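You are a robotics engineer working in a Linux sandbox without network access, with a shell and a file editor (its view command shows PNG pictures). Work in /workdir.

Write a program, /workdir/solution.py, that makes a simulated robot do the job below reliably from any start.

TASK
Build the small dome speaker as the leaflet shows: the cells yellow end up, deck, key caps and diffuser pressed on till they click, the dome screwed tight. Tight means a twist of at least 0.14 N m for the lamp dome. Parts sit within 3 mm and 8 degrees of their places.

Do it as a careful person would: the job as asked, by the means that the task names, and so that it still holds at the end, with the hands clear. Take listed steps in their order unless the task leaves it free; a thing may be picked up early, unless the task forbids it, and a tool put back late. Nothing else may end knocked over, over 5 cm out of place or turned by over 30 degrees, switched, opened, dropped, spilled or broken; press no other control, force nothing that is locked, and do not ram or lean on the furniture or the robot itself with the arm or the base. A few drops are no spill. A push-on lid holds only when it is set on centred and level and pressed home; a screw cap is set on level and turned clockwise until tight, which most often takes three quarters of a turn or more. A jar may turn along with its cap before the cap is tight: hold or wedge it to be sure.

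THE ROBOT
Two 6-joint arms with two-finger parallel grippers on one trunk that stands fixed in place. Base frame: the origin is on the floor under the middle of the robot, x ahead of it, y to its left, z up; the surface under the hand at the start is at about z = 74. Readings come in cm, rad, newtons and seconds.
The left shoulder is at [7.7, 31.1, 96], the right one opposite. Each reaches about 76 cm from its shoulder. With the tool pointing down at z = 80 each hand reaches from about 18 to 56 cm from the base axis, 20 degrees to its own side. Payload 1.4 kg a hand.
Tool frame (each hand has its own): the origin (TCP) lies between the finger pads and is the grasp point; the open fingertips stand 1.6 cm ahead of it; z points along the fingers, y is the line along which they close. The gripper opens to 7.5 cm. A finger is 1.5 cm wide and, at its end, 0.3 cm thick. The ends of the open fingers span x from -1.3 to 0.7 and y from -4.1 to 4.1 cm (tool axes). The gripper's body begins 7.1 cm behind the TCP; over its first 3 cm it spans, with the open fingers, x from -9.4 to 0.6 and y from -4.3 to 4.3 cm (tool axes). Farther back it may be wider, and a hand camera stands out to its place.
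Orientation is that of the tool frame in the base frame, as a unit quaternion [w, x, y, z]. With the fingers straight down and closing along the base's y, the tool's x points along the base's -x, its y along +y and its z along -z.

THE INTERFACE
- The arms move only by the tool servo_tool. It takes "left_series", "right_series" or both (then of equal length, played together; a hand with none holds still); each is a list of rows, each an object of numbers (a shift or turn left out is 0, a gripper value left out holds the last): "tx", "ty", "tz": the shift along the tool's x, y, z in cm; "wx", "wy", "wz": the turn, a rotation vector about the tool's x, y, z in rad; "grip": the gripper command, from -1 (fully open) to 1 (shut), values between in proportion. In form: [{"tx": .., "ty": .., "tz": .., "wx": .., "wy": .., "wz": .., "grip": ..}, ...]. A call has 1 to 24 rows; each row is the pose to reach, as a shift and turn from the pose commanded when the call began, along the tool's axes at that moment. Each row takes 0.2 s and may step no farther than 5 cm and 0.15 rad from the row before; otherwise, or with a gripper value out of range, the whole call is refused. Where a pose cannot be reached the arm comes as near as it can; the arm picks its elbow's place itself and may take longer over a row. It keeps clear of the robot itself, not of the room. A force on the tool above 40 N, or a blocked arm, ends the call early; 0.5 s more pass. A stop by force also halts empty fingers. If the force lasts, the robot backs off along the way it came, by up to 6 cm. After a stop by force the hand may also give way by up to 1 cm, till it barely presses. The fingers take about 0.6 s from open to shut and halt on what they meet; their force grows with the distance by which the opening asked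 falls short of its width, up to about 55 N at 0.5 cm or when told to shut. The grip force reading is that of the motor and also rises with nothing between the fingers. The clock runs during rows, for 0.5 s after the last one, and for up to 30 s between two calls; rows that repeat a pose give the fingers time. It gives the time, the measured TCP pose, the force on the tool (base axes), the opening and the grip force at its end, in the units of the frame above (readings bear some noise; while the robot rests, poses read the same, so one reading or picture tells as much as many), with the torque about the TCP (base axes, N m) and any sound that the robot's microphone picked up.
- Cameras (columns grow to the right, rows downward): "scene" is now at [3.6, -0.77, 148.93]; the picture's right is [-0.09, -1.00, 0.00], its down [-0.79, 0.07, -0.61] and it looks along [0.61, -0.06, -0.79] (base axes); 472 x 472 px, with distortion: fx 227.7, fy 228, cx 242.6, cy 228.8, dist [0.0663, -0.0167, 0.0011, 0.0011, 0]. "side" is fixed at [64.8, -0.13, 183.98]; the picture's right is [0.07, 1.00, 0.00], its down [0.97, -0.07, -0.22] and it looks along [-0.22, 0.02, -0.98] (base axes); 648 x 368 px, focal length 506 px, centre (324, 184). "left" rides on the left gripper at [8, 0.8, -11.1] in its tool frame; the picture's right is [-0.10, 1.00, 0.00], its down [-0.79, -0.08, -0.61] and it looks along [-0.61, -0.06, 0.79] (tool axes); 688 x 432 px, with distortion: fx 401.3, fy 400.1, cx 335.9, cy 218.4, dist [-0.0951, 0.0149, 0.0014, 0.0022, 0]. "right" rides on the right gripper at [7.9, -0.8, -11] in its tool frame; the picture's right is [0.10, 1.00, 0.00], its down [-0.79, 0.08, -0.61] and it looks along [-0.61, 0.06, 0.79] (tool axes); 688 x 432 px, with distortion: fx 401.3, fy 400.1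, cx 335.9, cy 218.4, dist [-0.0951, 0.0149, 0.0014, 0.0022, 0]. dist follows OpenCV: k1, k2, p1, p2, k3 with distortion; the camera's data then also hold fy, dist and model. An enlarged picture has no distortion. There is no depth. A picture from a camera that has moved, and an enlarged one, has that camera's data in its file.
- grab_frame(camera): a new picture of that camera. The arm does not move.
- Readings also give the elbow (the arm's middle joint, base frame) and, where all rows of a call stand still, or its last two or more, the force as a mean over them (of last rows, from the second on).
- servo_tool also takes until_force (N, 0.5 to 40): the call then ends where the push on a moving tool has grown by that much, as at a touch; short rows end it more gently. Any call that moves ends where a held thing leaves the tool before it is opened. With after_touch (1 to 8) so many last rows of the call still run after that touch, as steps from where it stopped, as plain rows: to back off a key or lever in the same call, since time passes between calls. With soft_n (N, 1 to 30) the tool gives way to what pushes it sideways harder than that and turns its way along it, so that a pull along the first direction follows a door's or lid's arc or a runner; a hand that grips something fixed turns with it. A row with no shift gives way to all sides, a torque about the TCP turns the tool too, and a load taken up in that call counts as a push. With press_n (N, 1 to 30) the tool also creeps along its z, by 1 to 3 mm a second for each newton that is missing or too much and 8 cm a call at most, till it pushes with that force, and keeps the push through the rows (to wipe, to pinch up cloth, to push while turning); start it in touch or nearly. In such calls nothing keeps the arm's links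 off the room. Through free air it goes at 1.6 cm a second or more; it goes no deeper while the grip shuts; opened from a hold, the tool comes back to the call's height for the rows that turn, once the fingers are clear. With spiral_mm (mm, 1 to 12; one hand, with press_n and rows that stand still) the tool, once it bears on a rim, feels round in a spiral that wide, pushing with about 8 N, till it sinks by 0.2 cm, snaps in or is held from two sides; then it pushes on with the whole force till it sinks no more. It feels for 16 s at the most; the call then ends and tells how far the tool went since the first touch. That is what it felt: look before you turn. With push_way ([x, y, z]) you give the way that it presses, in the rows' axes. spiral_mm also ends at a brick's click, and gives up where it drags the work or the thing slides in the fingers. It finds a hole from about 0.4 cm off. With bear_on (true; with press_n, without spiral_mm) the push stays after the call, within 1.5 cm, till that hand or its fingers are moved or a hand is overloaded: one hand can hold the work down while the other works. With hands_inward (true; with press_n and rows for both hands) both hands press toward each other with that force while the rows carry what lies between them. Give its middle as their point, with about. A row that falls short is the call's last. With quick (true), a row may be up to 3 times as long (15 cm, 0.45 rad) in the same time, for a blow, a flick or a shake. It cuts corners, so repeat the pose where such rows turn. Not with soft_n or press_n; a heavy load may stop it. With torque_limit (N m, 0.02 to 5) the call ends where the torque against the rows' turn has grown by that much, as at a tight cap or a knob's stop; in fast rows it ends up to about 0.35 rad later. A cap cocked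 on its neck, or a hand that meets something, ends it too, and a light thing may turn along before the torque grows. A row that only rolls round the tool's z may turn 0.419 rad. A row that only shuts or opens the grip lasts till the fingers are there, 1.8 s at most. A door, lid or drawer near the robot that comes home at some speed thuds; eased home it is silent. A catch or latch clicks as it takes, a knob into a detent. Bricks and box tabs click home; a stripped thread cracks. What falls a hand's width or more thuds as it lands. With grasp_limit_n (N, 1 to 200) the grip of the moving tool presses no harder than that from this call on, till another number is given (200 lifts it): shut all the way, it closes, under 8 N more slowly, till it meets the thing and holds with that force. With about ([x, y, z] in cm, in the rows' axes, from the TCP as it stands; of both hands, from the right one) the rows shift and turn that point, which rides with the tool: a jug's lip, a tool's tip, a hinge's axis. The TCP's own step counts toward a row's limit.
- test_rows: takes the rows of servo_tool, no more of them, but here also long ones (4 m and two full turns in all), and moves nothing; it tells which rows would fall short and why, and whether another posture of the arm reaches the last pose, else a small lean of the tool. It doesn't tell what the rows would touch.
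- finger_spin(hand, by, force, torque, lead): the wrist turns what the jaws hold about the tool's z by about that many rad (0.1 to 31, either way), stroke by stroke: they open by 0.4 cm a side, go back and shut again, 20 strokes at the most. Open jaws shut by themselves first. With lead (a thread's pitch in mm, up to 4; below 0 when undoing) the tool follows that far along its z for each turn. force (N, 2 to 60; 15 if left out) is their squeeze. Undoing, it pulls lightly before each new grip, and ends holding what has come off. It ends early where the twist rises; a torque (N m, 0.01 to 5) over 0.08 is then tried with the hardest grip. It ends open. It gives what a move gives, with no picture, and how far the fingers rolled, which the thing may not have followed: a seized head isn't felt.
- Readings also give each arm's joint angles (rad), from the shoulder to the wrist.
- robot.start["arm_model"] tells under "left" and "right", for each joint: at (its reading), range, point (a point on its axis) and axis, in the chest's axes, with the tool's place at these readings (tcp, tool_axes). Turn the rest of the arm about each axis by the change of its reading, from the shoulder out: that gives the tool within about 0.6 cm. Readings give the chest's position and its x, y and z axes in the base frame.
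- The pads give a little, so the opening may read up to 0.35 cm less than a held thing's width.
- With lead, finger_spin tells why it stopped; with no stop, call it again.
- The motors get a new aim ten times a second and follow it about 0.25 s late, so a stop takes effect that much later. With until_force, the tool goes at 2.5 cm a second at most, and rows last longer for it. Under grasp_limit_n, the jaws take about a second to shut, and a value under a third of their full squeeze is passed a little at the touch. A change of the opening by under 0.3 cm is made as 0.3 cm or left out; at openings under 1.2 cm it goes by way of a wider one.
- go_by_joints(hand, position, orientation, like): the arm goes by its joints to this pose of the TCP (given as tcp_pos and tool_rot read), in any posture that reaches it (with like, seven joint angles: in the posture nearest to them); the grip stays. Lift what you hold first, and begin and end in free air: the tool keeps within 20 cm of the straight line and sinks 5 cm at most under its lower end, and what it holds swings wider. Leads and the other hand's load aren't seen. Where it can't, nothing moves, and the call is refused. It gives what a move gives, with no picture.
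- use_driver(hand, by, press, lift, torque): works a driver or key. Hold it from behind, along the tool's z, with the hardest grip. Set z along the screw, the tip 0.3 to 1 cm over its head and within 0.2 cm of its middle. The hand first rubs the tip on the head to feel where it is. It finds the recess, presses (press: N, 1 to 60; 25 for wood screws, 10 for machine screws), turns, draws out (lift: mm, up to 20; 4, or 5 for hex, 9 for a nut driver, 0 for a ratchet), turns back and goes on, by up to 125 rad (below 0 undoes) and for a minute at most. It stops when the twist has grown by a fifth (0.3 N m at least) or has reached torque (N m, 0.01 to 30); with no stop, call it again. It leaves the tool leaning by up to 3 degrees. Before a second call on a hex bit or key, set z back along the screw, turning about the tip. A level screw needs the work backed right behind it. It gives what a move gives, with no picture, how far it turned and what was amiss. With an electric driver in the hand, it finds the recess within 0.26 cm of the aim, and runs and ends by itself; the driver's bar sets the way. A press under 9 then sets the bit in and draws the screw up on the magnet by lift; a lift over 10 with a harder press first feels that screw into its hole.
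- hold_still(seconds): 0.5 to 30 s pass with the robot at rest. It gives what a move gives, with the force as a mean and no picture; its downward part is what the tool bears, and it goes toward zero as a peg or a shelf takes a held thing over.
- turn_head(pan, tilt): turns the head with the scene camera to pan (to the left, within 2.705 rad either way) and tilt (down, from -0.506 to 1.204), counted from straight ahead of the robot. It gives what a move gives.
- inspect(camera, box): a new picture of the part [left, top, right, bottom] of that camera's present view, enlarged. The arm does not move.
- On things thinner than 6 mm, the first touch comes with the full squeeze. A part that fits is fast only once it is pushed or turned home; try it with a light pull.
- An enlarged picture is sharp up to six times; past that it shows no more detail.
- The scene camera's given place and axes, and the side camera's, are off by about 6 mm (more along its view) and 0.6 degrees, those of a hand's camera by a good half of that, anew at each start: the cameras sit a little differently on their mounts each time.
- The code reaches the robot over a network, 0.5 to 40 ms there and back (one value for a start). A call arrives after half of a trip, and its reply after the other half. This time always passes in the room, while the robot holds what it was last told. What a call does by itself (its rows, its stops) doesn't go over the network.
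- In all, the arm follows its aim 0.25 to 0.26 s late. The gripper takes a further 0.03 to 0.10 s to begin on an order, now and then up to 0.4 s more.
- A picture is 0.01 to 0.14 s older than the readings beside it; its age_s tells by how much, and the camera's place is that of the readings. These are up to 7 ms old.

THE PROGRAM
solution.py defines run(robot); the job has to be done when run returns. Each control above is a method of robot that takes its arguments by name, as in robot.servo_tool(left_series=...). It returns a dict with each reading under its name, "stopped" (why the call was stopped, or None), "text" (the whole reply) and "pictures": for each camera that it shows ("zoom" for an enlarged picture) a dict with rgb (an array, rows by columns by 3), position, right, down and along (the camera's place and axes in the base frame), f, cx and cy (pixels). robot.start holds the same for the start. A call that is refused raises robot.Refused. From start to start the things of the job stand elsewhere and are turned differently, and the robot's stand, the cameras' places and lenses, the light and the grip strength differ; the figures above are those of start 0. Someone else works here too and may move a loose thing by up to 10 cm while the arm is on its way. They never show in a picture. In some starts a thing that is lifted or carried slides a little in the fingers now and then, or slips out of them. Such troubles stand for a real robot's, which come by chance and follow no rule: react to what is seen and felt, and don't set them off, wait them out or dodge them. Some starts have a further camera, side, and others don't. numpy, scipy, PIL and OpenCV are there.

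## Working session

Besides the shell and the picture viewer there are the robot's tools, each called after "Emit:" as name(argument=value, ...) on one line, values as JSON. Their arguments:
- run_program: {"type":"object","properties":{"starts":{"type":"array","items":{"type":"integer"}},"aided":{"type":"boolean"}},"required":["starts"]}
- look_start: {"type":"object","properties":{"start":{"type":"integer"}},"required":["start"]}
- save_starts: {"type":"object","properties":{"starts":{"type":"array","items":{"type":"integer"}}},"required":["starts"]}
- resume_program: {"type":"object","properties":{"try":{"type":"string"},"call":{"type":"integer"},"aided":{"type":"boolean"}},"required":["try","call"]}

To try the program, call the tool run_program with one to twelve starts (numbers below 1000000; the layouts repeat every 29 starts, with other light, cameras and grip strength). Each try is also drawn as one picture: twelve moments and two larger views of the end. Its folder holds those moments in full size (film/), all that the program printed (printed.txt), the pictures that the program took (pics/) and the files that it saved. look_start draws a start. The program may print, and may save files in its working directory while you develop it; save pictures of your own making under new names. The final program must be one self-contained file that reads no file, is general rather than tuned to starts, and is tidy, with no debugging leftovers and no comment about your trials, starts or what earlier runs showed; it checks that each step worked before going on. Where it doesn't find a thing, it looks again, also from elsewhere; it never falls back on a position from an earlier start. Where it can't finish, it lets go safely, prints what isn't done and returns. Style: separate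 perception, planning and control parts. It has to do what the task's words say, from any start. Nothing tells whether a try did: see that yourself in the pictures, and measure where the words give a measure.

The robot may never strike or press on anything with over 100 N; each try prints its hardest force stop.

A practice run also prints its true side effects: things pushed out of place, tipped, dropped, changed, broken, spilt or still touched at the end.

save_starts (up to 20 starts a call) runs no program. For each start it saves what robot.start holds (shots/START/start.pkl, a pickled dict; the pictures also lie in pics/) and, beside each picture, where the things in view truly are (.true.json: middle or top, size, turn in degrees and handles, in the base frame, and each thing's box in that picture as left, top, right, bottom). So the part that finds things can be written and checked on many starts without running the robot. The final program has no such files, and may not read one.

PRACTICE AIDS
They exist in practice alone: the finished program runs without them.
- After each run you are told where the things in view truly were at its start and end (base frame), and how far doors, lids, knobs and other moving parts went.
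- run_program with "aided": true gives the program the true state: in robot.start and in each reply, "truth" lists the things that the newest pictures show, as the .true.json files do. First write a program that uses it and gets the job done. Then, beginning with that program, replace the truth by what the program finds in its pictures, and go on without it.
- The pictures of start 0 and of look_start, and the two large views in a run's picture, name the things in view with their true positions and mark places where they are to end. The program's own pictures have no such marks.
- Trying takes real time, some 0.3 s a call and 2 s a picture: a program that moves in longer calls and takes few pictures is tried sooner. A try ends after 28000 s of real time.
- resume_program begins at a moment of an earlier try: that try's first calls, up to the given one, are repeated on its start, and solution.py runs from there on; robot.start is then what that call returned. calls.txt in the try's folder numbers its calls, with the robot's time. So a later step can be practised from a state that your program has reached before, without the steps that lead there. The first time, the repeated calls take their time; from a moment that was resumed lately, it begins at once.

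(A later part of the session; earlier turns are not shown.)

```bash
cd /workdir; ls; wc -l src/*.py; cat mk.sh; ls runs | tail -30
```

```text
__pycache__
dev
mk.sh
pics
runs
shots
solution.py
src
start0
   115 src/00_head.py
    52 src/05_kin.py
   210 src/10_shape.py
    90 src/15_parts.py
    69 src/16_specs.py
   183 src/20_view.py
   190 src/22_fit.py
   451 src/25_world.py
   317 src/30_plan.py
   178 src/40_control.py
   370 src/50_build.py
  2225 total
#!/bin/bash
cd /workdir; cat src/*.py "$@" > solution.py; python3 -m py_compile solution.py && wc -l solution.py
026_start58
026_start59
026_start60
026_start61
026_start63
026_start64
027_start107
027_start140
027_start173
027_start20
027_start21
027_start22
027_start23
027_start24
027_start25
027_start26
027_start27
027_start28
029_start11
029_start17
029_start20
029_start21
029_start22
029_start23
029_start24
029_start25
029_start26
029_start27
029_start28
029_start6
```

```bash
cd /workdir; cat src/22_fit.py src/25_world.py
```

```text
class Match:
    """A shape laid onto a picture: its pose in the camera's frame and how well it agrees."""

    def __init__(self, view, shape, frame, spread, others=()):
        """Looks for the shape near frame; spread is the covariance of that guess along its own axes."""
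        self.view, self.shape, self.others = view, shape, others
        self.frame, self.score, self.samples, self.information = frame, 0.0, 0.0, np.zeros((6, 6))
        certainty, random = np.linalg.inv(spread), np.random.default_rng(0)
        outline = Outline(view, shape, frame, others)
        if outline.count < 12:
            return
        slopes = outline.slopes(frame)
        doubt = 3 * np.sqrt(np.percentile(((slopes @ spread) * slopes).sum(1), 90))
        if doubt > 24:
            self._slide(spread)
        for reach, blur, trials, widths in ((24, 1.5, 150, (5, 4, 3, 3, 2, 2, 1.5, 1.5)),
                                            (10, 1.2, 60, (3, 2, 2, 1.5, 1.2, 1.2)), (4, 1.0, 1, (1.5, 1, 1, 1))):
            if reach > max(10, 2.4 * doubt):
                continue
            if self.frame is not frame:
                outline = Outline(view, shape, self.frame, others)
            if outline.count < 12:
                return
            slopes = outline.slopes(self.frame)
            scatter = np.linalg.inv(slopes.T @ slopes * 6 / (outline.count * (0.45 * reach) ** 2) + certainty)
            steps = random.normal(size=(trials, 6)) @ np.linalg.cholesky(scatter).T
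            steps[0] = 0
            prior = difference(self.frame, frame), certainty
            step, score, self.information = descend(outline, self.frame, prior, reach, blur, steps, widths)
            self.frame = nudged(self.frame, step)
        self.samples = outline.weights.sum()
        self.score = score / self.samples

    def _slide(self, spread):
        """Moves the shape across the picture to where its edges and colours agree best."""
        middle = np.array([0, 0, self.shape.height / 2])
        here = self.view.project(apply(self.frame, middle))
        slopes = np.array([self.view.project(apply(nudged(self.frame, 1e-4 * step), middle)) - here
                           for step in np.eye(6)]).T / 1e-4
        scatter = slopes @ spread @ slopes.T + 9 * np.eye(2)
        shifts, scores = slide_scores(self.view, self.shape, self.frame, self.others,
                                      min(3.5 * np.sqrt(np.diag(scatter).max()), 260))
        scores -= 0.005 * ((shifts @ np.linalg.inv(scatter)) * shifts).sum(1)
        self.frame = nudged(self.frame, spread @ slopes.T @ np.linalg.solve(scatter, shifts[scores.argmax()]))

    def merit(self):
        return self.score * min(1.0, 0.1 + 1.2 * self.colour_score())

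    def colour_score(self):
        pixels, colours = surface_samples(self.view, self.shape, self.frame, self.others)
        return float(colour_agreement(self.view.tones(pixels, 1.0), colours).mean()) if len(pixels) else 0.5


def surface_samples(view, shape, frame, others, count=40):
    """Pixels that should show the shape, with the colour of each."""
    corners = view.project(apply(frame, shape.corners()))
    grid = np.meshgrid(*np.linspace(corners.min(0), corners.max(0), 18).T)
    pixels = np.stack(grid, -1).reshape(-1, 2)
    pixels = pixels[view.contains(pixels)]
    rays = view.rays(pixels)
    depth, colours = cast_scene([(shape, frame)], rays)
    keep = np.flatnonzero((depth < cast_scene(others, rays)[0]) & (colours != UNKNOWN))
    keep = np.random.default_rng(0).permutation(keep)[:count]
    return pixels[keep], colours[keep]


def colour_agreement(tones, colours):
    """From 0 to 1, for tones (samples x ... x 3) against one colour for each sample."""
    expected = TONES[colours].reshape((len(colours),) + (1,) * (tones.ndim - 2) + (3,))
    vivid = np.linalg.norm(expected[..., 1:], axis=-1)
    hue = expected[..., 1:] / (vivid[..., None] + 1e-6)
    miss = tones - expected
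    fading = (miss[..., 1:] * hue).sum(-1)
    turning = miss[..., 1] * hue[..., 1] - miss[..., 2] * hue[..., 0]
    return np.exp(-0.5 * ((miss[..., 0] / 0.8) ** 2 + (fading / (0.18 + 0.32 * vivid)) ** 2
                          + (turning / (0.17 + 0.08 * vivid)) ** 2))


def slide_scores(view, shape, frame, others, reach):
    """Shifts of the shape's image by up to reach pixels, and how well the picture agrees with each."""
    size = view.focal[0] * shape.radius / max(frame[2, 3], 5.0)
    blur = float(max(np.clip(np.round(size / 16), 2, 4), np.ceil(reach / 70)))
    line = np.arange(-np.ceil(reach / blur), np.ceil(reach / blur) + 1) * blur
    shifts = np.stack(np.meshgrid(line, line), -1).reshape(-1, 2).astype(np.float32)
    scores = np.zeros(len(shifts))
    outline = Outline(view, shape, frame, others, spacing=float(np.clip(size / 4, 4, 24)))
    if outline.count:
        pixels, normals = outline.place(frame)
        across, along = (view.tones((pixels + blur * way)[:, None] + shifts, blur)
                         - view.tones((pixels - blur * way)[:, None] + shifts, blur)
                         for way in (normals, normals[:, ::-1] * (1, -1)))
        strength = np.maximum(outline.response(across) - np.linalg.norm(along, axis=-1), 0)
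        half = np.where(outline.contrast.any(1), 0.2, 0.06)[:, None]
        scores += outline.weights @ (strength / (strength + half)) / outline.weights.sum()
    pixels, colours = surface_samples(view, shape, frame, others)
    if len(pixels):
        scores += 0.5 * colour_agreement(view.tones(pixels[:, None] + shifts, blur), colours).mean(0)
    return shifts, scores


def coloured_spots(views, shape, level):
    """The spots of a grid on the table near which some (view, camera pose) pairs show the colour of a shape."""
    square = np.stack(np.meshgrid(*[np.linspace(-5.5, 5.5, 28)] * 2, [0.2 + min(shape.height, 2) / 2]), -1)
    for spot in np.array(list(product(range(24, 72, 9), range(-66, 56, 9), [level]))):
        view, camera = most_central(views, spot + (0, 0, shape.height / 2))
        pixels = view.project(apply(inverse(camera), spot + square.reshape(1, -1, 3)))
        agreement = colour_agreement(view.tones(pixels, 1.0), np.array([shape.core().main_colour()]))
        if offside(view, camera, spot) < 1.1 and agreement.max() > 0.6:
            yield spot


def search_near(views, shape, spots, rests, others, keep_off=True):
    """Matches of a shape near some spots, each with its pose in the base frame.

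    views are (view, camera pose) pairs; rests are the poses in which the shape may rest on a spot, each with
    how far it may be tilted from that; others are the (shape, pose) pairs of the things known to be there.
    """
    seeds = [(*seed, tilt) for spot in spots for rest, tilt in rests
             for seed in _seeds(views, shape.core(), shifted(rest, spot))]
    taken = [(apply(place, (0, 0, other.height / 2))[:2], other.radius) for other, place in others if keep_off]
    matches, tried = [], []
    for _, place, view, camera, tilt in sorted(seeds, key=lambda seed: -seed[0]):
        middle = apply(place, (0, 0, shape.height / 2))
        is_free = all(np.hypot(*(middle[:2] - at)) > 0.7 * (radius + shape.radius) for at, radius in taken)
        is_new = all(np.linalg.norm((place - other)[:3, 3]) > 0.7 or place[:3, 2] @ other[:3, 2] < 0.99
                     for other in tried)
        if is_free and is_new and len(matches) < 6 + len(rests):
            hiding = [(other, inverse(camera) @ other_place) for other, other_place in others]
            spread = spread_about(place, middle, (0.3, 0.3, 0.3 + 3 * tilt, 0.03 + tilt, 0.03 + tilt, 0.15))
            match = match_any_heading(view, shape, inverse(camera) @ place, spread, hiding)
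            match.score *= min(1.0, match.samples / (1 + 0.7 * Outline(view, shape, match.frame).weights.sum()))
            matches.append((match, camera @ match.frame))
            tried.append(place)
    return matches


def offside(view, camera, point):
    """How far from the middle of a picture a point shows; 1 at its border."""
    return np.abs(2 * view.project(apply(inverse(camera), point)) / (view.width, view.height) - 1).max()


def most_central(views, point):
    return min(views, key=lambda entry: offside(*entry[:2], point))


def _seeds(views, shape, place):
    """The likeliest places of a round shape within a few cm of a pose, at the same height."""
    middle = apply(place, (0, 0, shape.height / 2))
    view, camera = most_central(views, middle)
    frame = inverse(camera) @ place
    scale = view.focal[0] / frame[2, 3]
    shifts, scores = slide_scores(view, shape, frame, (), 5.2 * scale)
    for _ in range(2):
        best = shifts[scores.argmax()]
        ray = camera[:3, :3] @ view.rays(view.project(apply(inverse(camera), middle)) + best)
        found = camera[:3, 3] + ray * (middle[2] - camera[2, 3]) / ray[2]
        yield scores.max(), shifted(place, found - middle), view, camera
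        scores = scores * (np.linalg.norm(shifts - best, axis=1) > 1.5 * shape.radius * scale)


def match_any_heading(view, shape, frame, spread, others):
    """Matches a shape whose turn about its own axis may be far from that of frame."""
    plain, details = Match(view, shape, frame, spread, others), shape.details()
    if not details.rings:
        return plain
    core = Match(view, shape.core(), frame, spread, others)
    if core.score < 0.25:
        return plain

    def support(outline, trial):
        if not outline.count:
            return 0.0
        return outline.peaks(trial, 1, 1.2, 1)[1][:, 0] @ outline.weights / (outline.weights.sum() + 10)

    trials = []
    for sector in range(0, 360, 24):
        outline = Outline(view, details, core.frame @ upright(0, 0, 0, sector * DEG), others, spacing=5.0)
        trials += [(support(outline, core.frame @ upright(0, 0, 0, yaw)), yaw)
                   for yaw in (sector + np.arange(-12, 12, 3)) * DEG]
    yaws = []
    for _, yaw in sorted(trials, reverse=True):
        if len(yaws) < 3 and all(abs(wrap(yaw - other)) > 15 * DEG for other in yaws):
            yaws.append(yaw)
    near = variances(0.15, 0.15, 0.15, 0.02, 0.02, 0.04)
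    matches = [Match(view, shape, core.frame @ upright(0, 0, 0, yaw), near, others) for yaw in yaws] + [plain]
    # Of headings that look alike, the one nearer to the guess wins.
    return max(matches, key=lambda match: support(Outline(view, details, match.frame, others, 5.0), match.frame)
               * (1 + 0.03 * np.cos(yaw_of(inverse(frame) @ match.frame))))


class Belief:
    """A Kalman filter over named groups of small errors."""

    def __init__(self):
        self.mean, self.covariance, self.slots = np.zeros(0), np.zeros((0, 0)), {}

    def __getitem__(self, key):
        return self.mean[self.slots[key]]

    def renew(self, key, covariance, kept=0.0):
        """Keeps a share of what is known of a group of errors and draws the rest anew."""
        if key not in self.slots:
            self.slots[key] = slice(len(self.mean), len(self.mean) + len(covariance))
            self.mean, self.covariance = (np.pad(a, (0, len(covariance))) for a in (self.mean, self.covariance))
        slot = self.slots[key]
        self.mean[slot] *= kept
        self.covariance[slot] *= kept
        self.covariance[:, slot] *= kept
        self.loosen(key, (1 - kept ** 2) * covariance)

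    def loosen(self, key, covariance):
        self.covariance[self.slots[key], self.slots[key]] += covariance

    def predict(self, camera, node):
        """The pose of a node in a camera's frame, and its covariance."""
        frame, slopes = self._linearised(camera, node)
        return frame, slopes @ self.covariance @ slopes.T

    def surprise(self, camera, node, seen, information):
        """The squared miss of a pose that was seen, in standard deviations."""
        frame, spread = self.predict(camera, node)
        miss = difference(frame, seen)
        return miss @ np.linalg.solve(np.eye(6) + information @ spread, information) @ miss

    def update(self, camera, node, seen, information):
        before = self.mean.copy()
        for _ in range(3):
            frame, slopes = self._linearised(camera, node)
            miss = difference(frame, seen) + slopes @ (self.mean - before)
            cross = self.covariance @ slopes.T
            gain = cross @ np.linalg.solve(np.eye(6) + information @ slopes @ cross, information)
            self.mean = before + gain @ miss
            if np.abs(miss).max() < 0.02:
                break
        self.covariance -= gain @ cross.T
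        self.covariance = (self.covariance + self.covariance.T) / 2

    def _linearised(self, camera, node):
        frame, slopes = inverse(camera.pose()) @ node.pose(), np.zeros((6, len(self.mean)))
        for key in set(camera.keys() + node.keys()):
            for i in range(self.slots[key].start, self.slots[key].stop):
                self.mean[i] += 1e-5
                slopes[:, i] = difference(frame, inverse(camera.pose()) @ node.pose()) / 1e-5
                self.mean[i] -= 1e-5
        return frame, slopes


class Node:
    """Something whose pose hangs on that of a parent (None for the base), with an uncertain error."""

    def __init__(self, belief, parent=None, frame=np.eye(4), spread=np.zeros((6, 6))):
        self.belief = belief
        self.attach(parent, frame, spread)

    def attach(self, parent, frame, spread):
        self.parent, self.frame = parent, frame
        self.belief.renew(self, spread)

    def local(self):
        return nudged(self.frame, self.belief[self])

    def pose(self):
        return self.parent.pose() @ self.local() if self.parent else self.local()

    def keys(self):
        return [self] + (self.parent.keys() if self.parent else [])


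class Hand(Node):
    """What is known of one arm: its readings, and how far its tool truly lies from them."""

    WOBBLE = variances(0.035, 0.035, 0.035, 0.0012, 0.0012, 0.0012)   # what joint offsets don't explain
    PLAY = 0.0021                                                     # of the first joint, either way

    def __init__(self, belief, start, side):
        super().__init__(belief, spread=self.WOBBLE)
        self.side, self.kinematics, self.slack = side, Kinematics(start, side), 0.0
        belief.renew((self, "joints"), variances(0.02, 0.02, 0.02, 0.06, 0.06, 0.06, 0.001))
        self.joints = np.array(start[side + "_joint angles"], float)[Kinematics.JOINTS]
        self.reading = self._tool_reading(start)
        self.take(start)
        self.lens = View(start["pictures"][side])
        self.camera = Node(belief, self, inverse(self.reading) @ self.lens.frame,
                           variances(0.3, 0.3, 0.5, 0.006, 0.006, 0.006))
        self.fingers, self.has_seen_fingers = Node(belief, self), False

    def _tool_reading(self, reply):
        w, x, y, z = reply[self.side + "_tool_rot"]
        return pose(reply[self.side + "_tcp_pos"], Rotation.from_quat([x, y, z, w]).as_matrix())

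    def take(self, reply):
< truncated lines 294-371 >
... 30) if self.design.topples > 0]
            ways += [(0.0, np.pi)] * (self.design.topples > 1)
        return [(self.shape.resting((0, 0, TRAY_FLOOR / 2), heading, lean), self.tilt_doubt(lean))
                for heading, lean in ways]

    def perches(self, yaw):
        """Like rests, for a part that has fallen on its seat and may have caught on the way."""
        tilted = product(np.arange(0, 360, 30) * DEG, np.array([30, 60, 90]) * DEG) if self.design.topples else ()
        return ([(upright(0, 0, share * self.design.entry, yaw), 0.1) for share in (0, 0.5, 1)]
                + [(self.shape.resting((0, 0, 0.4), heading, lean), 0.2) for heading, lean in tilted])

    def tilt_doubt(self, lean):
        """A fallen part that is wide, or lies on its side, may be propped up by a tray's rim."""
        return 0.12 if self.has_fallen and (lean == QUARTER or self.shape.radius > 2) else 0.004

    def width(self, grip=None):
        """What lies between the jaws in a grip, by default the one that holds the part."""
        along = self.local()[1, 2] if grip is None else grip[2, 1]
        return self.shape.height if abs(along) > 0.7 else self.design.width

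    def depth(self, tool):
        """How far the fingertips reach down past the top of the part at a pose of the tool."""
        return apply(self.pose(), self.shape.corners())[:, 2].max() - apply(tool, FINGERTIP)[2]

    def middle(self):
        return apply(self.pose(), (0, 0, self.shape.height / 2))

    def is_seated(self, proud=0.0):
        """Whether the part is in its place on the foot, or at most proud over it."""
        miss = self.local()[:3, 3] - self.design.seat
        return (isinstance(self.parent, Part) and np.hypot(*miss[:2]) < 0.25 and -0.35 < miss[2] < proud + 0.25
                and lean_of(self.local()) < 5 * DEG)

    def doubt(self, *sigmas):
        """Allows for the part having shifted along, and turned about, its parent's axes."""
        pivot = np.array([0, 0, 1.0]) if isinstance(self.parent, Hand) else self.local()[:3, 3]
        self.belief.loosen(self, spread_about(self.local(), pivot, sigmas))

    def unsettle(self):
        """Allows for the part having slid in the fingers, on the table or off its seat."""
        if isinstance(self.parent, Hand):
            self.doubt(0.4, 0.05, 0.4, 0.05, 0.15, 0.05)
        elif isinstance(self.whole().parent, Part):
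            self.doubt(0.3, 0.3, 0.8, 0.1, 0.1, 0.1)
        else:
            self.whole().doubt(0.8, 0.8, 0.1, 0, 0, 0.15)


class World:
    """The parts and hands as the cameras have seen them."""

    def __init__(self, robot):
        self.robot, self.belief = robot, Belief()
        self.table = Node(self.belief, None, upright(0, 0, TABLE), variances(0, 0, 0.3, 0, 0, 0))
        self.hands = {side: Hand(self.belief, robot.start, side) for side in ("left", "right")}
        self.parts = [Part(self.belief, design) for design in designs()]
        self.foot = self.parts[0]
        self.head, self.head_lens = None, None
        self._speaker = Part(self.belief, replace(self.foot.design, name="speaker"))

    def take(self, reply):
        for hand in self.hands.values():
            hand.take(reply)

    def level(self):
        """The height of the table top."""
        return self.table.pose()[2, 3]

    def known(self, but=()):
        return [part for part in self.parts if part.is_known() and part not in but]

    def held_by(self, hand):
        return next((part for part in self.parts if part.parent is hand), None)

    def speaker(self):
        """All that has been built, as one thing to look for."""
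        speaker = self._speaker
        speaker.shape, speaker.done = foot_shape(), True
        for part in self.parts[1:]:
            if part.done:
                speaker.shape.add(part.shape, np.array([*part.design.seat[:2], part.local()[2, 3]]))
        speaker.attach(self.foot, np.eye(4), variances(0.05, 0.05, 0.05, 0.005, 0.005, 0.01))
        return speaker

    def seat(self, part):
        return self.foot.pose() @ pose(part.design.seat)

    def headroom(self, part):
        """How far over its seat a part clears all that has been built."""
        return max(part.design.entry, self.speaker().shape.height - part.design.seat[2]) if self.foot.done else 0.0

    def rest(self, part, frame, shift, turn):
        """Takes a part to lie loose at this pose, give or take a shift (cm) and a turn about the vertical."""
        if part.whole() is not part:
            part, frame = self.foot, frame @ inverse(part.local())
        part.lean = round(lean_of(frame) / QUARTER) * QUARTER
        local, tilt = inverse(self.table.pose()) @ frame, part.tilt_doubt(part.lean)
        part.attach(self.table, local,
                    spread_about(local, local[:3, 3], (shift, shift, 0.13 + 5 * tilt, tilt, tilt, turn)))

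    def hold(self, part, hand, grip):
        """Takes a part to be clamped by a hand, whose jaws have centred it."""
        local = inverse(hand.pose()) @ part.pose()
        local[1, 3] -= apply(local, apply(grip, (0, 0, 1)))[1]
        part.attach(hand, local, spread_about(local, np.array([0, 0, 1.0]), (0.08, 0.03, 0.08, 0.02, 0.03, 0.03)))

    def settle(self, part, place):
        """Takes a part to have been let go on its seat."""
        local = upright(*part.design.seat, yaw_of(inverse(self.foot.pose()) @ place))
        part.attach(self.foot, local, variances(0.05, 0.05, 0.3, 0.015, 0.015, 0.02))
        self.foot.doubt(0.1, 0.1, 0, 0, 0, 0.02)

    def drop(self, part):
        """Takes a part to have slipped from a hand: onto its seat if it was over that, else anywhere."""
        part.lose()
        if self.foot.done and self.foot.is_known() and np.hypot(*(part.last_pose - self.foot.pose())[:2, 3]) < 6:
            self.settle(part, part.last_pose)

    # ---- searching

    def head_views(self):
        """Enlarged pictures of the head camera that cover the table, each with the camera."""
        if self.head is None:
            self.robot.turn_head(pan=-0.1, tilt=1.0)
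            self.head_lens = View(self.robot.grab_frame(camera="scene")["pictures"]["scene"])
            self.head = Node(self.belief, None, self.head_lens.frame, variances(0.6, 0.6, 1.0, 0.01, 0.01, 0.01))
        views = []
        for x, y in ((48, 36), (48, 9), (48, -18), (48, -46), (28, 24), (28, -4), (28, -32)):
            spot = apply(inverse(self.head_lens.frame), (x, y, TABLE + 2))
            pixel, half = self.head_lens.project(spot), self.head_lens.focal[0] * 20 / spot[2]
            views.append((self._enlarged("scene", pixel - half, pixel + half), self.head))
        return views

    def is_still_there(self, part, views):
        view, camera = most_central([(view, camera.pose(), camera) for view, camera in views], part.middle())[::2]
        return self.sight(camera, view, part) > 0

    def find(self, part, views, least_promise=0.22, near=None):
        """Searches the table for a part in some (view, camera) pairs; tells whether it was found."""
        others = [(other.shape, other.pose()) for other in self.known(but=[part])]
        placed, level = [(view, camera.pose()) for view, camera in views], self.level()
        spots = coloured_spots(placed, part.shape, level) if near is None else [(*near[:2], level)]
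        matches = search_near(placed, part.shape, spots, part.rests(), others)
        promises = [match.merit() * part.plausibility(place) for match, place in matches]
        if max(promises, default=0.0) < least_promise:
            return False
        match, place = matches[np.argmax(promises)]
        self.rest(part, part.shape.at_rest(place, level + TRAY_FLOOR / 2), 2.0, 0.2)
        self._accept(dict(views)[match.view], part, match)
        return True

    def find_on_speaker(self, part, view, camera):
        others, seat = [(other.shape, other.pose()) for other in self.known(but=[part])], self.seat(part)
        matches = search_near([(view, camera.pose())], part.shape, [seat[:3, 3]], part.perches(yaw_of(seat)),
                              others, keep_off=False)
        match, place = max(matches, key=lambda entry: entry[0].merit())
        part.lean = round(lean_of(place) / QUARTER) * QUARTER
        part.attach(self.foot, inverse(self.foot.pose()) @ place, variances(1, 1, 1, 0.2, 0.2, 0.2))
        return match.merit() > 0.22 and self._accept(camera, part, match)

    # ---- looking at what is known

    def _enlarged(self, camera, low, high):
        box = [round(float(value), 1) for value in (*low, *high)]
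        return View(self.robot.inspect(camera=camera, box=box)["pictures"]["zoom"])

    def picture(self, hand, points, margin):
        """A picture of a hand's camera, enlarged to hold these points with a margin (cm) around them."""
        seen = apply(inverse(hand.camera.pose()), points)
        pixels, scale = hand.lens.project(seen), hand.lens.focal[0] / max(np.median(seen[:, 2]), 8)
        size = np.array([hand.lens.width, hand.lens.height], float)
        low, high = np.clip(pixels.min(0) - margin * scale, 0, size), np.clip(pixels.max(0) + margin * scale, 0, size)
        half = size / 2 * min(1.0, max(((high - low) / size).max(), scale / 70, 1 / 6))
        middle = np.clip((low + high) / 2, half, size - half)
        view = self._enlarged(hand.side, middle - half, middle + half)
        hand.move_to(view.frame @ inverse(hand.camera.frame), hand.joints)
        return view

    def overview(self, hand):
        return self._enlarged(hand.side, (0, 0), (hand.lens.width, hand.lens.height)), hand.camera

    def picture_of(self, hand, parts):
        doubt = max(np.trace(self.belief.predict(hand.camera, part)[1][:3, :3]) for part in parts) ** 0.5
        points = np.concatenate([apply(part.pose(), part.shape.corners()) for part in parts])
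        return self.picture(hand, points, 0.6 + 2 * doubt)

    def sight(self, camera, view, part, matcher=Match, wide=True):
        """Looks for a part where a picture should show it, then around there, and learns from it.

        Returns how much of it should show, as a number below zero if it is not there.
        """
        scenery, whole, showing = self._scenery(camera, part), part.whole(), 0.0
        trusted = self.belief.mean.copy(), self.belief.covariance.copy(), whole.frame
        # A part at the fingers or on the speaker may be in deep shade, where clear edges have to do without colour.
        is_lit = part.parent is self.table and np.linalg.norm(part.middle() - camera.pose()[:3, 3]) > 18
        near = 0.3, 0.18, 10, np.inf if is_lit else 0.48
        for least_score, least_merit, least_samples, clear_score in (near, (0.4, 0.28, 25, np.inf))[:1 + wide]:
            frame, spread = self.belief.predict(camera, part)
            leeway = 2 * spread + variances(0.08, 0.08, 0.08, 0.012, 0.012, 0.02)
            match = matcher(view, part.shape, frame, leeway, scenery)
            if match.samples < least_samples:
                break
            showing = showing or match.samples
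            if match.score > clear_score or match.score > least_score and match.merit() > least_merit:
                if whole.parent is self.table:
                    self._follow(part, camera.pose() @ match.frame, np.sqrt(np.trace(spread[:3, :3])))
                if self._accept(camera, part, match):
                    return showing
                if camera.parent:
                    camera.parent.unsettle()
            part.unsettle()
        self.belief.mean, self.belief.covariance, whole.frame = trusted
        return -showing

    def _follow(self, part, seen, doubt):
        """Takes a loose part to have been moved if it shows far from where it was."""
        was = part.pose()
        turn = yaw_of(seen @ inverse(was))
        if np.hypot(*(seen - was)[:2, 3]) > max(1.5, 1.7 * doubt) or abs(turn) > 0.15:
            self.rest(part, pose((*seen[:2, 3], was[2, 3]), rot((0, 0, turn)) @ was[:3, :3]), 2.0, 0.2)

    def look(self, hand, part, matcher=Match):
        is_there = self.sight(hand.camera, self.picture_of(hand, [part]), part, matcher) > 0
        if is_there:
            part.last_pose = part.pose()
        return is_there

    def look_how_it_rests(self, hand, part):
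        view = self.picture(hand, apply(part.pose(), part.shape.corners()), 3.5)
        if part.is_astray():
            return self.find_on_speaker(part, view, hand.camera)
        return self.find(part, [(view, hand.camera)], near=part.middle())

    def look_at_fingers(self, hand):
        """Learns where the camera sits on the hand."""
        tips = [(x, y * (hand.gap / 2 + 1), z) for z, x, _, _ in FINGER[:2] for y in (-1, 1)]
        view = self.picture(hand, apply(hand.pose(), tips), 1.5)
        frame, spread = self.belief.predict(hand.camera, hand.fingers)
        shape = fingers_shape(hand.gap)
        matches = [Match(view, shape, shifted(frame, (0, 0, depth)), spread) for depth in np.linspace(-1.5, 1.5, 7)]
        best = max(matches, key=lambda match: match.score)
        best = Match(view, shape, best.frame, spread / 4)
        hand.has_seen_fingers = best.score > 0.5 and self._accept(hand.camera, hand.fingers, best)

    def sight_fingers(self, camera, view, hand):
        frame, spread = self.belief.predict(camera, hand.fingers)
        others = [(part.shape, inverse(camera.pose()) @ part.pose()) for part in self.known()
                  if np.linalg.norm(part.middle() - hand.pose()[:3, 3]) < 14]
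        match = Match(view, fingers_shape(hand.gap), frame, 2 * spread + variances(*[0.03] * 3, *[0.002] * 3), others)
        return match.score > 0.3 and self._accept(camera, hand.fingers, match)

    def _scenery(self, camera, part):
        """What else may show in a picture of a part, in the camera's frame."""
        back, here = inverse(camera.pose()), part.middle()
        bodies = [(fingers_shape(hand.gap), back @ hand.pose()) for hand in self.hands.values()
                  if np.linalg.norm(hand.pose()[:3, 3] - here) < 16 or hand is camera.parent]
        own = [each for each in self.parts if each is part or each.done and part is self._speaker]
        return bodies + [(other.shape, back @ other.pose()) for other in self.known(but=own)
                         if np.linalg.norm(other.middle() - here) < 9 + other.shape.radius + part.shape.radius]

    def _accept(self, camera, node, match):
        """Learns from a match, unless it goes against what is known."""
        ray, size = inverse(match.frame)[:3, 3], match.shape.radius
        noise = variances(0.012, 0.012, 0.012, *[0.002 + 0.012 / size] * 3)
        noise[:3, :3] += np.outer(ray, ray) * (0.002 + 0.008 / size) ** 2
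        information = 0.3 * match.information
        information = np.linalg.solve(np.eye(6) + information @ noise, information)
        if self.belief.surprise(camera, node, match.frame, information) > 35:
            return False
        self.belief.update(camera, node, match.frame, information)
        return True
```

```bash
cd /workdir; cat src/50_build.py
```

```text
# ======================================================================
# The assembly
# ======================================================================

PARKING = {"left": pose((25, 45, 98), hand_rotation(0.6, 0)), "right": pose((24, -48, 98), hand_rotation(-0.7, 0))}
SEARCH_ORDER = ("board", "foot", "grille", "driver", "deck", "dome", "cell", "spacer", "red key cap",
                "yellow key cap", "diffuser")
GRIP_FORCE = 200
TIGHT, TIGHT_ENOUGH = 0.30, 0.22      # N m as read: 0.14 and room for the friction of the thread and the wrist
ATTEMPTS, STROKES = 12, 9


class Assembly:
    def __init__(self, robot):
        self.world = World(robot)
        self.arms = {side: Arm(self.world, side) for side in PARKING}
        self.foot = self.world.foot

    def other(self, arm):
        return next(each for each in self.arms.values() if each is not arm)

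    def arm_for(self, part):
        """The nearer arm, unless the part has been beyond it."""
        return min(self.arms.values(), key=lambda arm: np.hypot(*(part.middle()[:2] - arm.hand.kinematics.base))
                   + 30 * part.beyond.count(arm.hand))

    def guides(self):
        """The parts of the speaker that show where the next part has to go, the topmost first."""
        done = {each.name: each for each in self.world.parts if each.done}
        names = (("deck", "grille") if "deck" in done else ("grille", "driver", "foot") if "grille" in done
                 else ("driver", "board", "foot"))
        return [done[name] for name in names if name in done]

    # ---- finding things

    def park(self):
        for side, arm in self.arms.items():
            arm.travel(PARKING[side])

    def survey(self):
        """Checks with the head camera where the speaker and the loose parts are; returns those that had gone."""
        world = self.world
        self.park()
        views = world.head_views()
        loose = [part for part in world.parts if not part.done and part.parent in (None, world.table)]
        parts = [world.speaker()] * self.foot.done + sorted(loose, key=lambda part: SEARCH_ORDER.index(part.name))
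        gone = [part for part in parts if not (part.is_known() and world.is_still_there(part, views))]
        for part in gone:
            part.lose()
        for part in gone:
            world.find(part, views)
        return gone

    def search(self, part):
        """Looks over the table for a part with the hands' cameras."""
        world = self.world
        for arm in self.arms.values():
            side = np.sign(arm.hand.kinematics.base[1])
            for x, y in ((32, 8), (50, 10), (50, 30), (50, 48), (32, 32)) * (not world.held_by(arm.hand)):
                view = plan_view(world, arm.hand, np.array([x, side * y, TABLE]), 38, 0.0, 15 * DEG)
                if view is not None:
                    arm.travel(view, FULL_GAP)
                    if world.find(part, [world.overview(arm.hand)], least_promise=0.35):
                        return
            arm.travel(PARKING[arm.hand.side])
        raise Trouble(f"the {part.name} is nowhere to be seen")

    def examine(self, arm, part, turn=0.0, tilt=20 * DEG, gap=None):
        """Looks at a part from nearby, from another side each time that it has not been there."""
        world, hand = self.world, arm.hand
        distance = np.clip(4.4 * np.hypot(part.shape.radius, part.shape.height / 2), 19, 31)
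        aside = (0, 50, -50)[len(part.false_leads) % 3] * DEG
        view = plan_view(world, hand, part.middle(), distance, turn + aside, tilt)
        if view is None:
            part.beyond.append(hand)
            raise Trouble(f"the {part.name} cannot be seen from nearby")
        arm.travel(view, gap)
        if not hand.has_seen_fingers:
            world.look_at_fingers(hand)
        is_there = not part.has_fallen or world.look_how_it_rests(hand, part)
        if not (is_there and world.look(hand, part, match_any_heading)):
            part.false_leads.append(part.middle())
            part.lose()
            raise Trouble(f"the {part.name} is not where it was")
        part.has_fallen = part.lean > 0

    def calibrate(self, arm):
        """Looks at the foot from several sides, which shows how far the joints lie from their readings."""
        for turn, tilt in ((0, 35), (35, 20), (-35, 20)):
            self.examine(arm, self.foot, turn * DEG, tilt * DEG)

    def watch(self, arm):
        """Sets a hand where its camera has the speaker in view, out of the other hand's way."""
        side = 1 if arm.hand.side == "right" else -1
        middle = apply(self.foot.pose(), (0, 0, 8))
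        for heading, distance in product((65, 75, 55, 85), (40, 36, 44)):
            tool = view_pose(middle, hand_rotation(side * heading * DEG, 40 * DEG), distance, 20 * DEG)
            if strain(arm.hand, tool) < 3:
                if np.linalg.norm(difference(arm.hand.pose(), tool)[:3]) > 3:
                    arm.travel(tool, FULL_GAP)
                return

    # ---- taking and setting down

    def grasp(self, arm, part, grip):
        """Brings the open jaws down around a part, looking on the way, and shuts them."""
        world, hand, expected = self.world, arm.hand, part.middle()
        width, depth = part.width(grip), part.depth(part.pose() @ grip)
        part.misses.append(heading_of(part.pose() @ grip))
        arm.travel(shifted(part.pose() @ grip, (0, 0, depth + 1.3)), opening(width, TAKE_SPARE))
        for height in (depth + 0.1, 0):
            if not world.look(hand, part) or np.linalg.norm(part.middle() - expected) > 1.2:
                raise Trouble(f"the {part.name} is not under the hand")
            arm.steer(part.pose() @ grip, FINGERTIP)
            if arm.lower(part.pose() @ grip, FINGERTIP, height) > height + 0.2:
                raise Trouble(f"the fingers were held up over the {part.name}")
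        arm.clamp(GRIP_FORCE)
        if not self.holds(hand, width) or hand.gap > width + 0.07:
            raise Trouble(f"the jaws did not shut on the {part.name}")
        part.misses.pop()

    def take(self, arm, part, transfer):
        if transfer is None:
            part.beyond.append(arm.hand)
            raise Trouble(f"the {part.name} is out of reach")
        self.grasp(arm, part, transfer.grip)
        self.world.hold(part, arm.hand, transfer.grip)
        arm.rise(2.0)
        self.check_hold(arm.hand, part)
        self.world.look(arm.hand, part)

    @staticmethod
    def holds(hand, width):
        return hand.gap > max(width - 0.45, 0.15)

    def check_hold(self, hand, part):
        if not self.holds(hand, part.width()):
            self.world.drop(part)
            raise Trouble(f"the {part.name} slipped out of the fingers")

    def let_go(self, arm, part):
        arm.ease()
        arm.set_gap(opening(part.width(), LEAVE_SPARE))

    def set_down(self, arm, part, place):
        """Sets the part in a hand down on the table."""
        world, hand = self.world, arm.hand
        arm.travel(shifted(place @ inverse(part.local()), (0, 0, 2.2)))
        self.check_hold(hand, part)
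        part.doubt(0.1, 0.02, 0.1, 0.01, 0.04, 0.01)
        world.look(hand, part)
        arm.lower(place @ inverse(part.local()), part.local()[:3, 3], -1.0)
        rest = part.shape.at_rest(part.pose(), world.level())
        self.let_go(arm, part)
        world.rest(part, rest, 0.3, 0.05)
        part.misses.clear()
        arm.rise(min(part.depth(hand.pose()), 3) + 1.5)
        world.look(hand, part)

    def move(self, arm, part, transfer):
        self.take(arm, part, transfer)
        self.set_down(arm, part, transfer.goal)

    def stand_up(self, arm, part):
        """Brings a fallen part to a free spot and there stands it up, a quarter turn at a time."""
        transfer = plan_clearing(self.world, arm.hand, part)
        for _ in range(5):
            self.move(arm, part, transfer)
            self.examine(arm, part)
            if not part.has_fallen:
                return
            transfer = plan_righting(self.world, arm.hand, part) or plan_clearing(self.world, arm.hand, part)
        raise Trouble(f"the {part.name} does not stay standing")

    def bring_foot(self, foot):
        """Sets the foot down where both hands can work on it."""
        arm = self.arm_for(foot)
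        self.calibrate(arm)
        self.move(arm, foot, plan_transfer(self.world, arm.hand, foot, sites(self.world)))
        self.watch(arm)
        self.calibrate(self.other(arm))

    # ---- fitting

    def align(self, arm, part):
        """Looks at a part and the speaker with both hands' cameras; tells whether the part was seen."""
        world, guides = self.world, self.guides()
        hands = arm.hand, self.other(arm).hand
        views = [world.picture_of(hand, [part, guides[0]]) for hand in hands]

        def sightings(parts, wide):
            return [world.sight(hand.camera, view, each, wide=wide)
                    for each in parts for hand, view in zip(hands, views)]

        if sum(sightings(guides, False)) <= 0 and sum(sightings(guides, True)) <= 0:
            self.foot.lose()
            raise Trouble("the speaker is not where it was")
        world.sight_fingers(hands[1].camera, views[1], hands[0])
        return max(sightings([part], True)) > 0

    def insert(self, arm, part, planned):
        """Brings the part in a hand down on its seat, with the tool about as planned."""
        world, hand, design = self.world, arm.hand, part.design

        def goal():
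            seat = world.seat(part)
            if not design.keyed:
                seat = seat @ upright(0, 0, 0, yaw_of(inverse(seat) @ planned @ part.local()))
            return seat @ inverse(part.local())

        headroom, expected = world.headroom(part), world.seat(part)
        final = [design.entry + 0.5, design.entry - 0.35]
        stages = [headroom + 0.5, *final] if headroom > design.entry + 1 else final
        arm.travel(shifted(goal(), (0, 0, headroom + 1.8)))
        self.check_hold(hand, part)
        for _ in range(4):
            part.doubt(0.1, 0.02, 0.1, 0.01, 0.04, 0.01)
            for height in stages:
                self.align(arm, part)
                if np.linalg.norm((world.seat(part) - expected)[:3, 3]) > 2:
                    raise Trouble("the speaker has been moved")
                arm.steer(goal(), part.local()[:3, 3])
                left = arm.lower(goal(), part.local()[:3, 3], height)
                self.check_hold(hand, part)
                if left > height + 0.15:
                    break
            else:
                left = arm.lower(goal(), part.local()[:3, 3], -0.6, gain=0.3)
                if left < design.proud + 0.2:
                    return
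            arm.ease()
            arm.rise(max(design.entry - left, 0) + 1.0)
            stages = [left + 0.5, *final] if left > final[0] else final
            self.foot.doubt(0.1, 0.1, 0, 0, 0, 0.02)
        raise Trouble(f"the {part.name} does not go on")

    def fit(self, part):
        world, design = self.world, part.design
        arm = self.arm_for(part)
        self.watch(self.other(arm))
        self.examine(arm, part, gap=opening(design.width, TAKE_SPARE))
        if part.is_astray() and self.align(arm, part) and part.is_seated(design.proud) and not design.clicks:
            return
        if part.has_fallen:
            self.stand_up(arm, part)
        transfer = plan_transfer(world, arm.hand, part, seats(world, part))
        if transfer is None:
            self.move(arm, part, plan_transfer(world, arm.hand, part, free_spots(world, arm.hand, part, 0.0)))
            part.beyond.append(arm.hand)
            raise Trouble(f"the {part.name} has to be gripped anew")
        self.take(arm, part, transfer)
        arm.heard = ""
        self.insert(arm, part, transfer.goal @ transfer.grip)
        if design.clicks and not arm.press(part.local()[:3, 3], range(4, 31, 3), lambda: "snap" in arm.heard):
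            raise Trouble(f"the {part.name} does not click")
        place = part.pose()
        self.let_go(arm, part)
        world.settle(part, place)
        arm.rise(design.entry + 2.5)
        seen = self.align(arm, part)
        if not design.clicks and not (seen and part.is_seated(design.proud)):
            part.has_fallen = True
            raise Trouble(f"the {part.name} does not sit in its place")

    def tighten(self, dome):
        """Screws the dome down stroke by stroke. Pushing on it keeps the speaker from turning along."""
        world = self.world
        arm = self.arm_for(dome)
        self.watch(self.other(arm))
        push, most_push = 20, 26
        for _ in range(STROKES):
            grip, sweep = plan_stroke(world, arm.hand, dome)
            if sweep < 20 * DEG:
                dome.beyond.append(arm.hand)
                raise Trouble("the dome is out of reach")
            self.grasp(arm, dome, grip)
            heading = yaw_of(self.foot.pose())
            twist = arm.twist(dome.middle(), sweep, push, TIGHT)
            arm.set_gap(FULL_GAP)
            arm.rise(dome.depth(arm.hand.pose()) + 1.5)
            self.foot.doubt(0.3, 0.3, 0, 0, 0, 0.1)
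            dome.doubt(0, 0, 0.2, 0, 0, 0)
            world.look(self.other(arm).hand, world.speaker(), match_any_heading)
            if not self.align(arm, dome):
                raise Trouble("the dome is not on the deck")
            turned_along = abs(wrap(yaw_of(self.foot.pose()) - heading)) > 20 * DEG
            if dome.is_seated() and twist >= (TIGHT_ENOUGH if turned_along and push == most_push else TIGHT):
                return
            if turned_along:
                push = most_push
        raise Trouble("the dome does not get tight")

    # ---- the whole job

    def relax(self):
        """Ends all pushing, and opens the jaws that carry no part."""
        for arm in self.arms.values():
            arm.ease()
            part = self.world.held_by(arm.hand)
            if part and not self.holds(arm.hand, part.width()):
                self.world.drop(part)
            if arm.hand.gripping and not self.world.held_by(arm.hand):
                arm.set_gap(min(arm.hand.gap + 1.0, FULL_GAP))

    def free_hands(self):
        """Sets down what the hands carry."""
        for arm in self.arms.values():
            if part := self.world.held_by(arm.hand):
                place = plan_spot(self.world, arm.hand, part)
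                if place is None:
                    raise Trouble(f"there is no room for the {part.name}")
                self.set_down(arm, part, place)

    def recover(self, part):
        """Looks anew where the speaker and a part are, and empties the hands."""
        self.relax()
        if part.is_astray() and part.has_fallen:
            return
        speaker = self.world.speaker()
        if speaker in self.survey():
            if not speaker.is_known():
                self.search(speaker)
            arm = self.arm_for(speaker)
            self.examine(self.other(arm) if self.world.held_by(arm.hand) else arm, speaker)
            self.park()
        self.free_hands()
        if not part.is_known():
            part.has_fallen |= part.design.topples > 0
            self.search(part)

    def attempt(self, step, part):
        """Tries a step till it works, looking anew after each failure. Returns the last trouble, or None."""
        last = None
        for _ in range(ATTEMPTS):
            try:
                if last or not part.is_known():
                    self.recover(part)
                step(part)
                part.done = True
                return None
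            except (Trouble, np.linalg.LinAlgError, cv2.error) as trouble:
                last = trouble
        return last

    def withdraw(self):
        """Leaves the hands empty and clear of everything."""
        for action in (self.relax, self.free_hands) * 2 + (self.park,):
            try:
                action()
            except Trouble as trouble:
                print(f"While withdrawing, {trouble}.")

    def build(self):
        foot, *parts = self.world.parts
        steps = [("set the foot in reach", self.bring_foot, foot)]
        steps += [(f"fit the {part.name}", self.fit, part) for part in parts]
        steps += [("screw the dome tight", self.tighten, parts[-1])]
        while steps and not (trouble := self.attempt(*steps[0][1:])):
            steps.pop(0)
        self.withdraw()
        if steps:
            print(f"Stopped because {trouble}. Not done: {', '.join(name for name, _, _ in steps)}.")
        else:
            print("The speaker is built.")


def run(robot):
    Assembly(robot).build()
```

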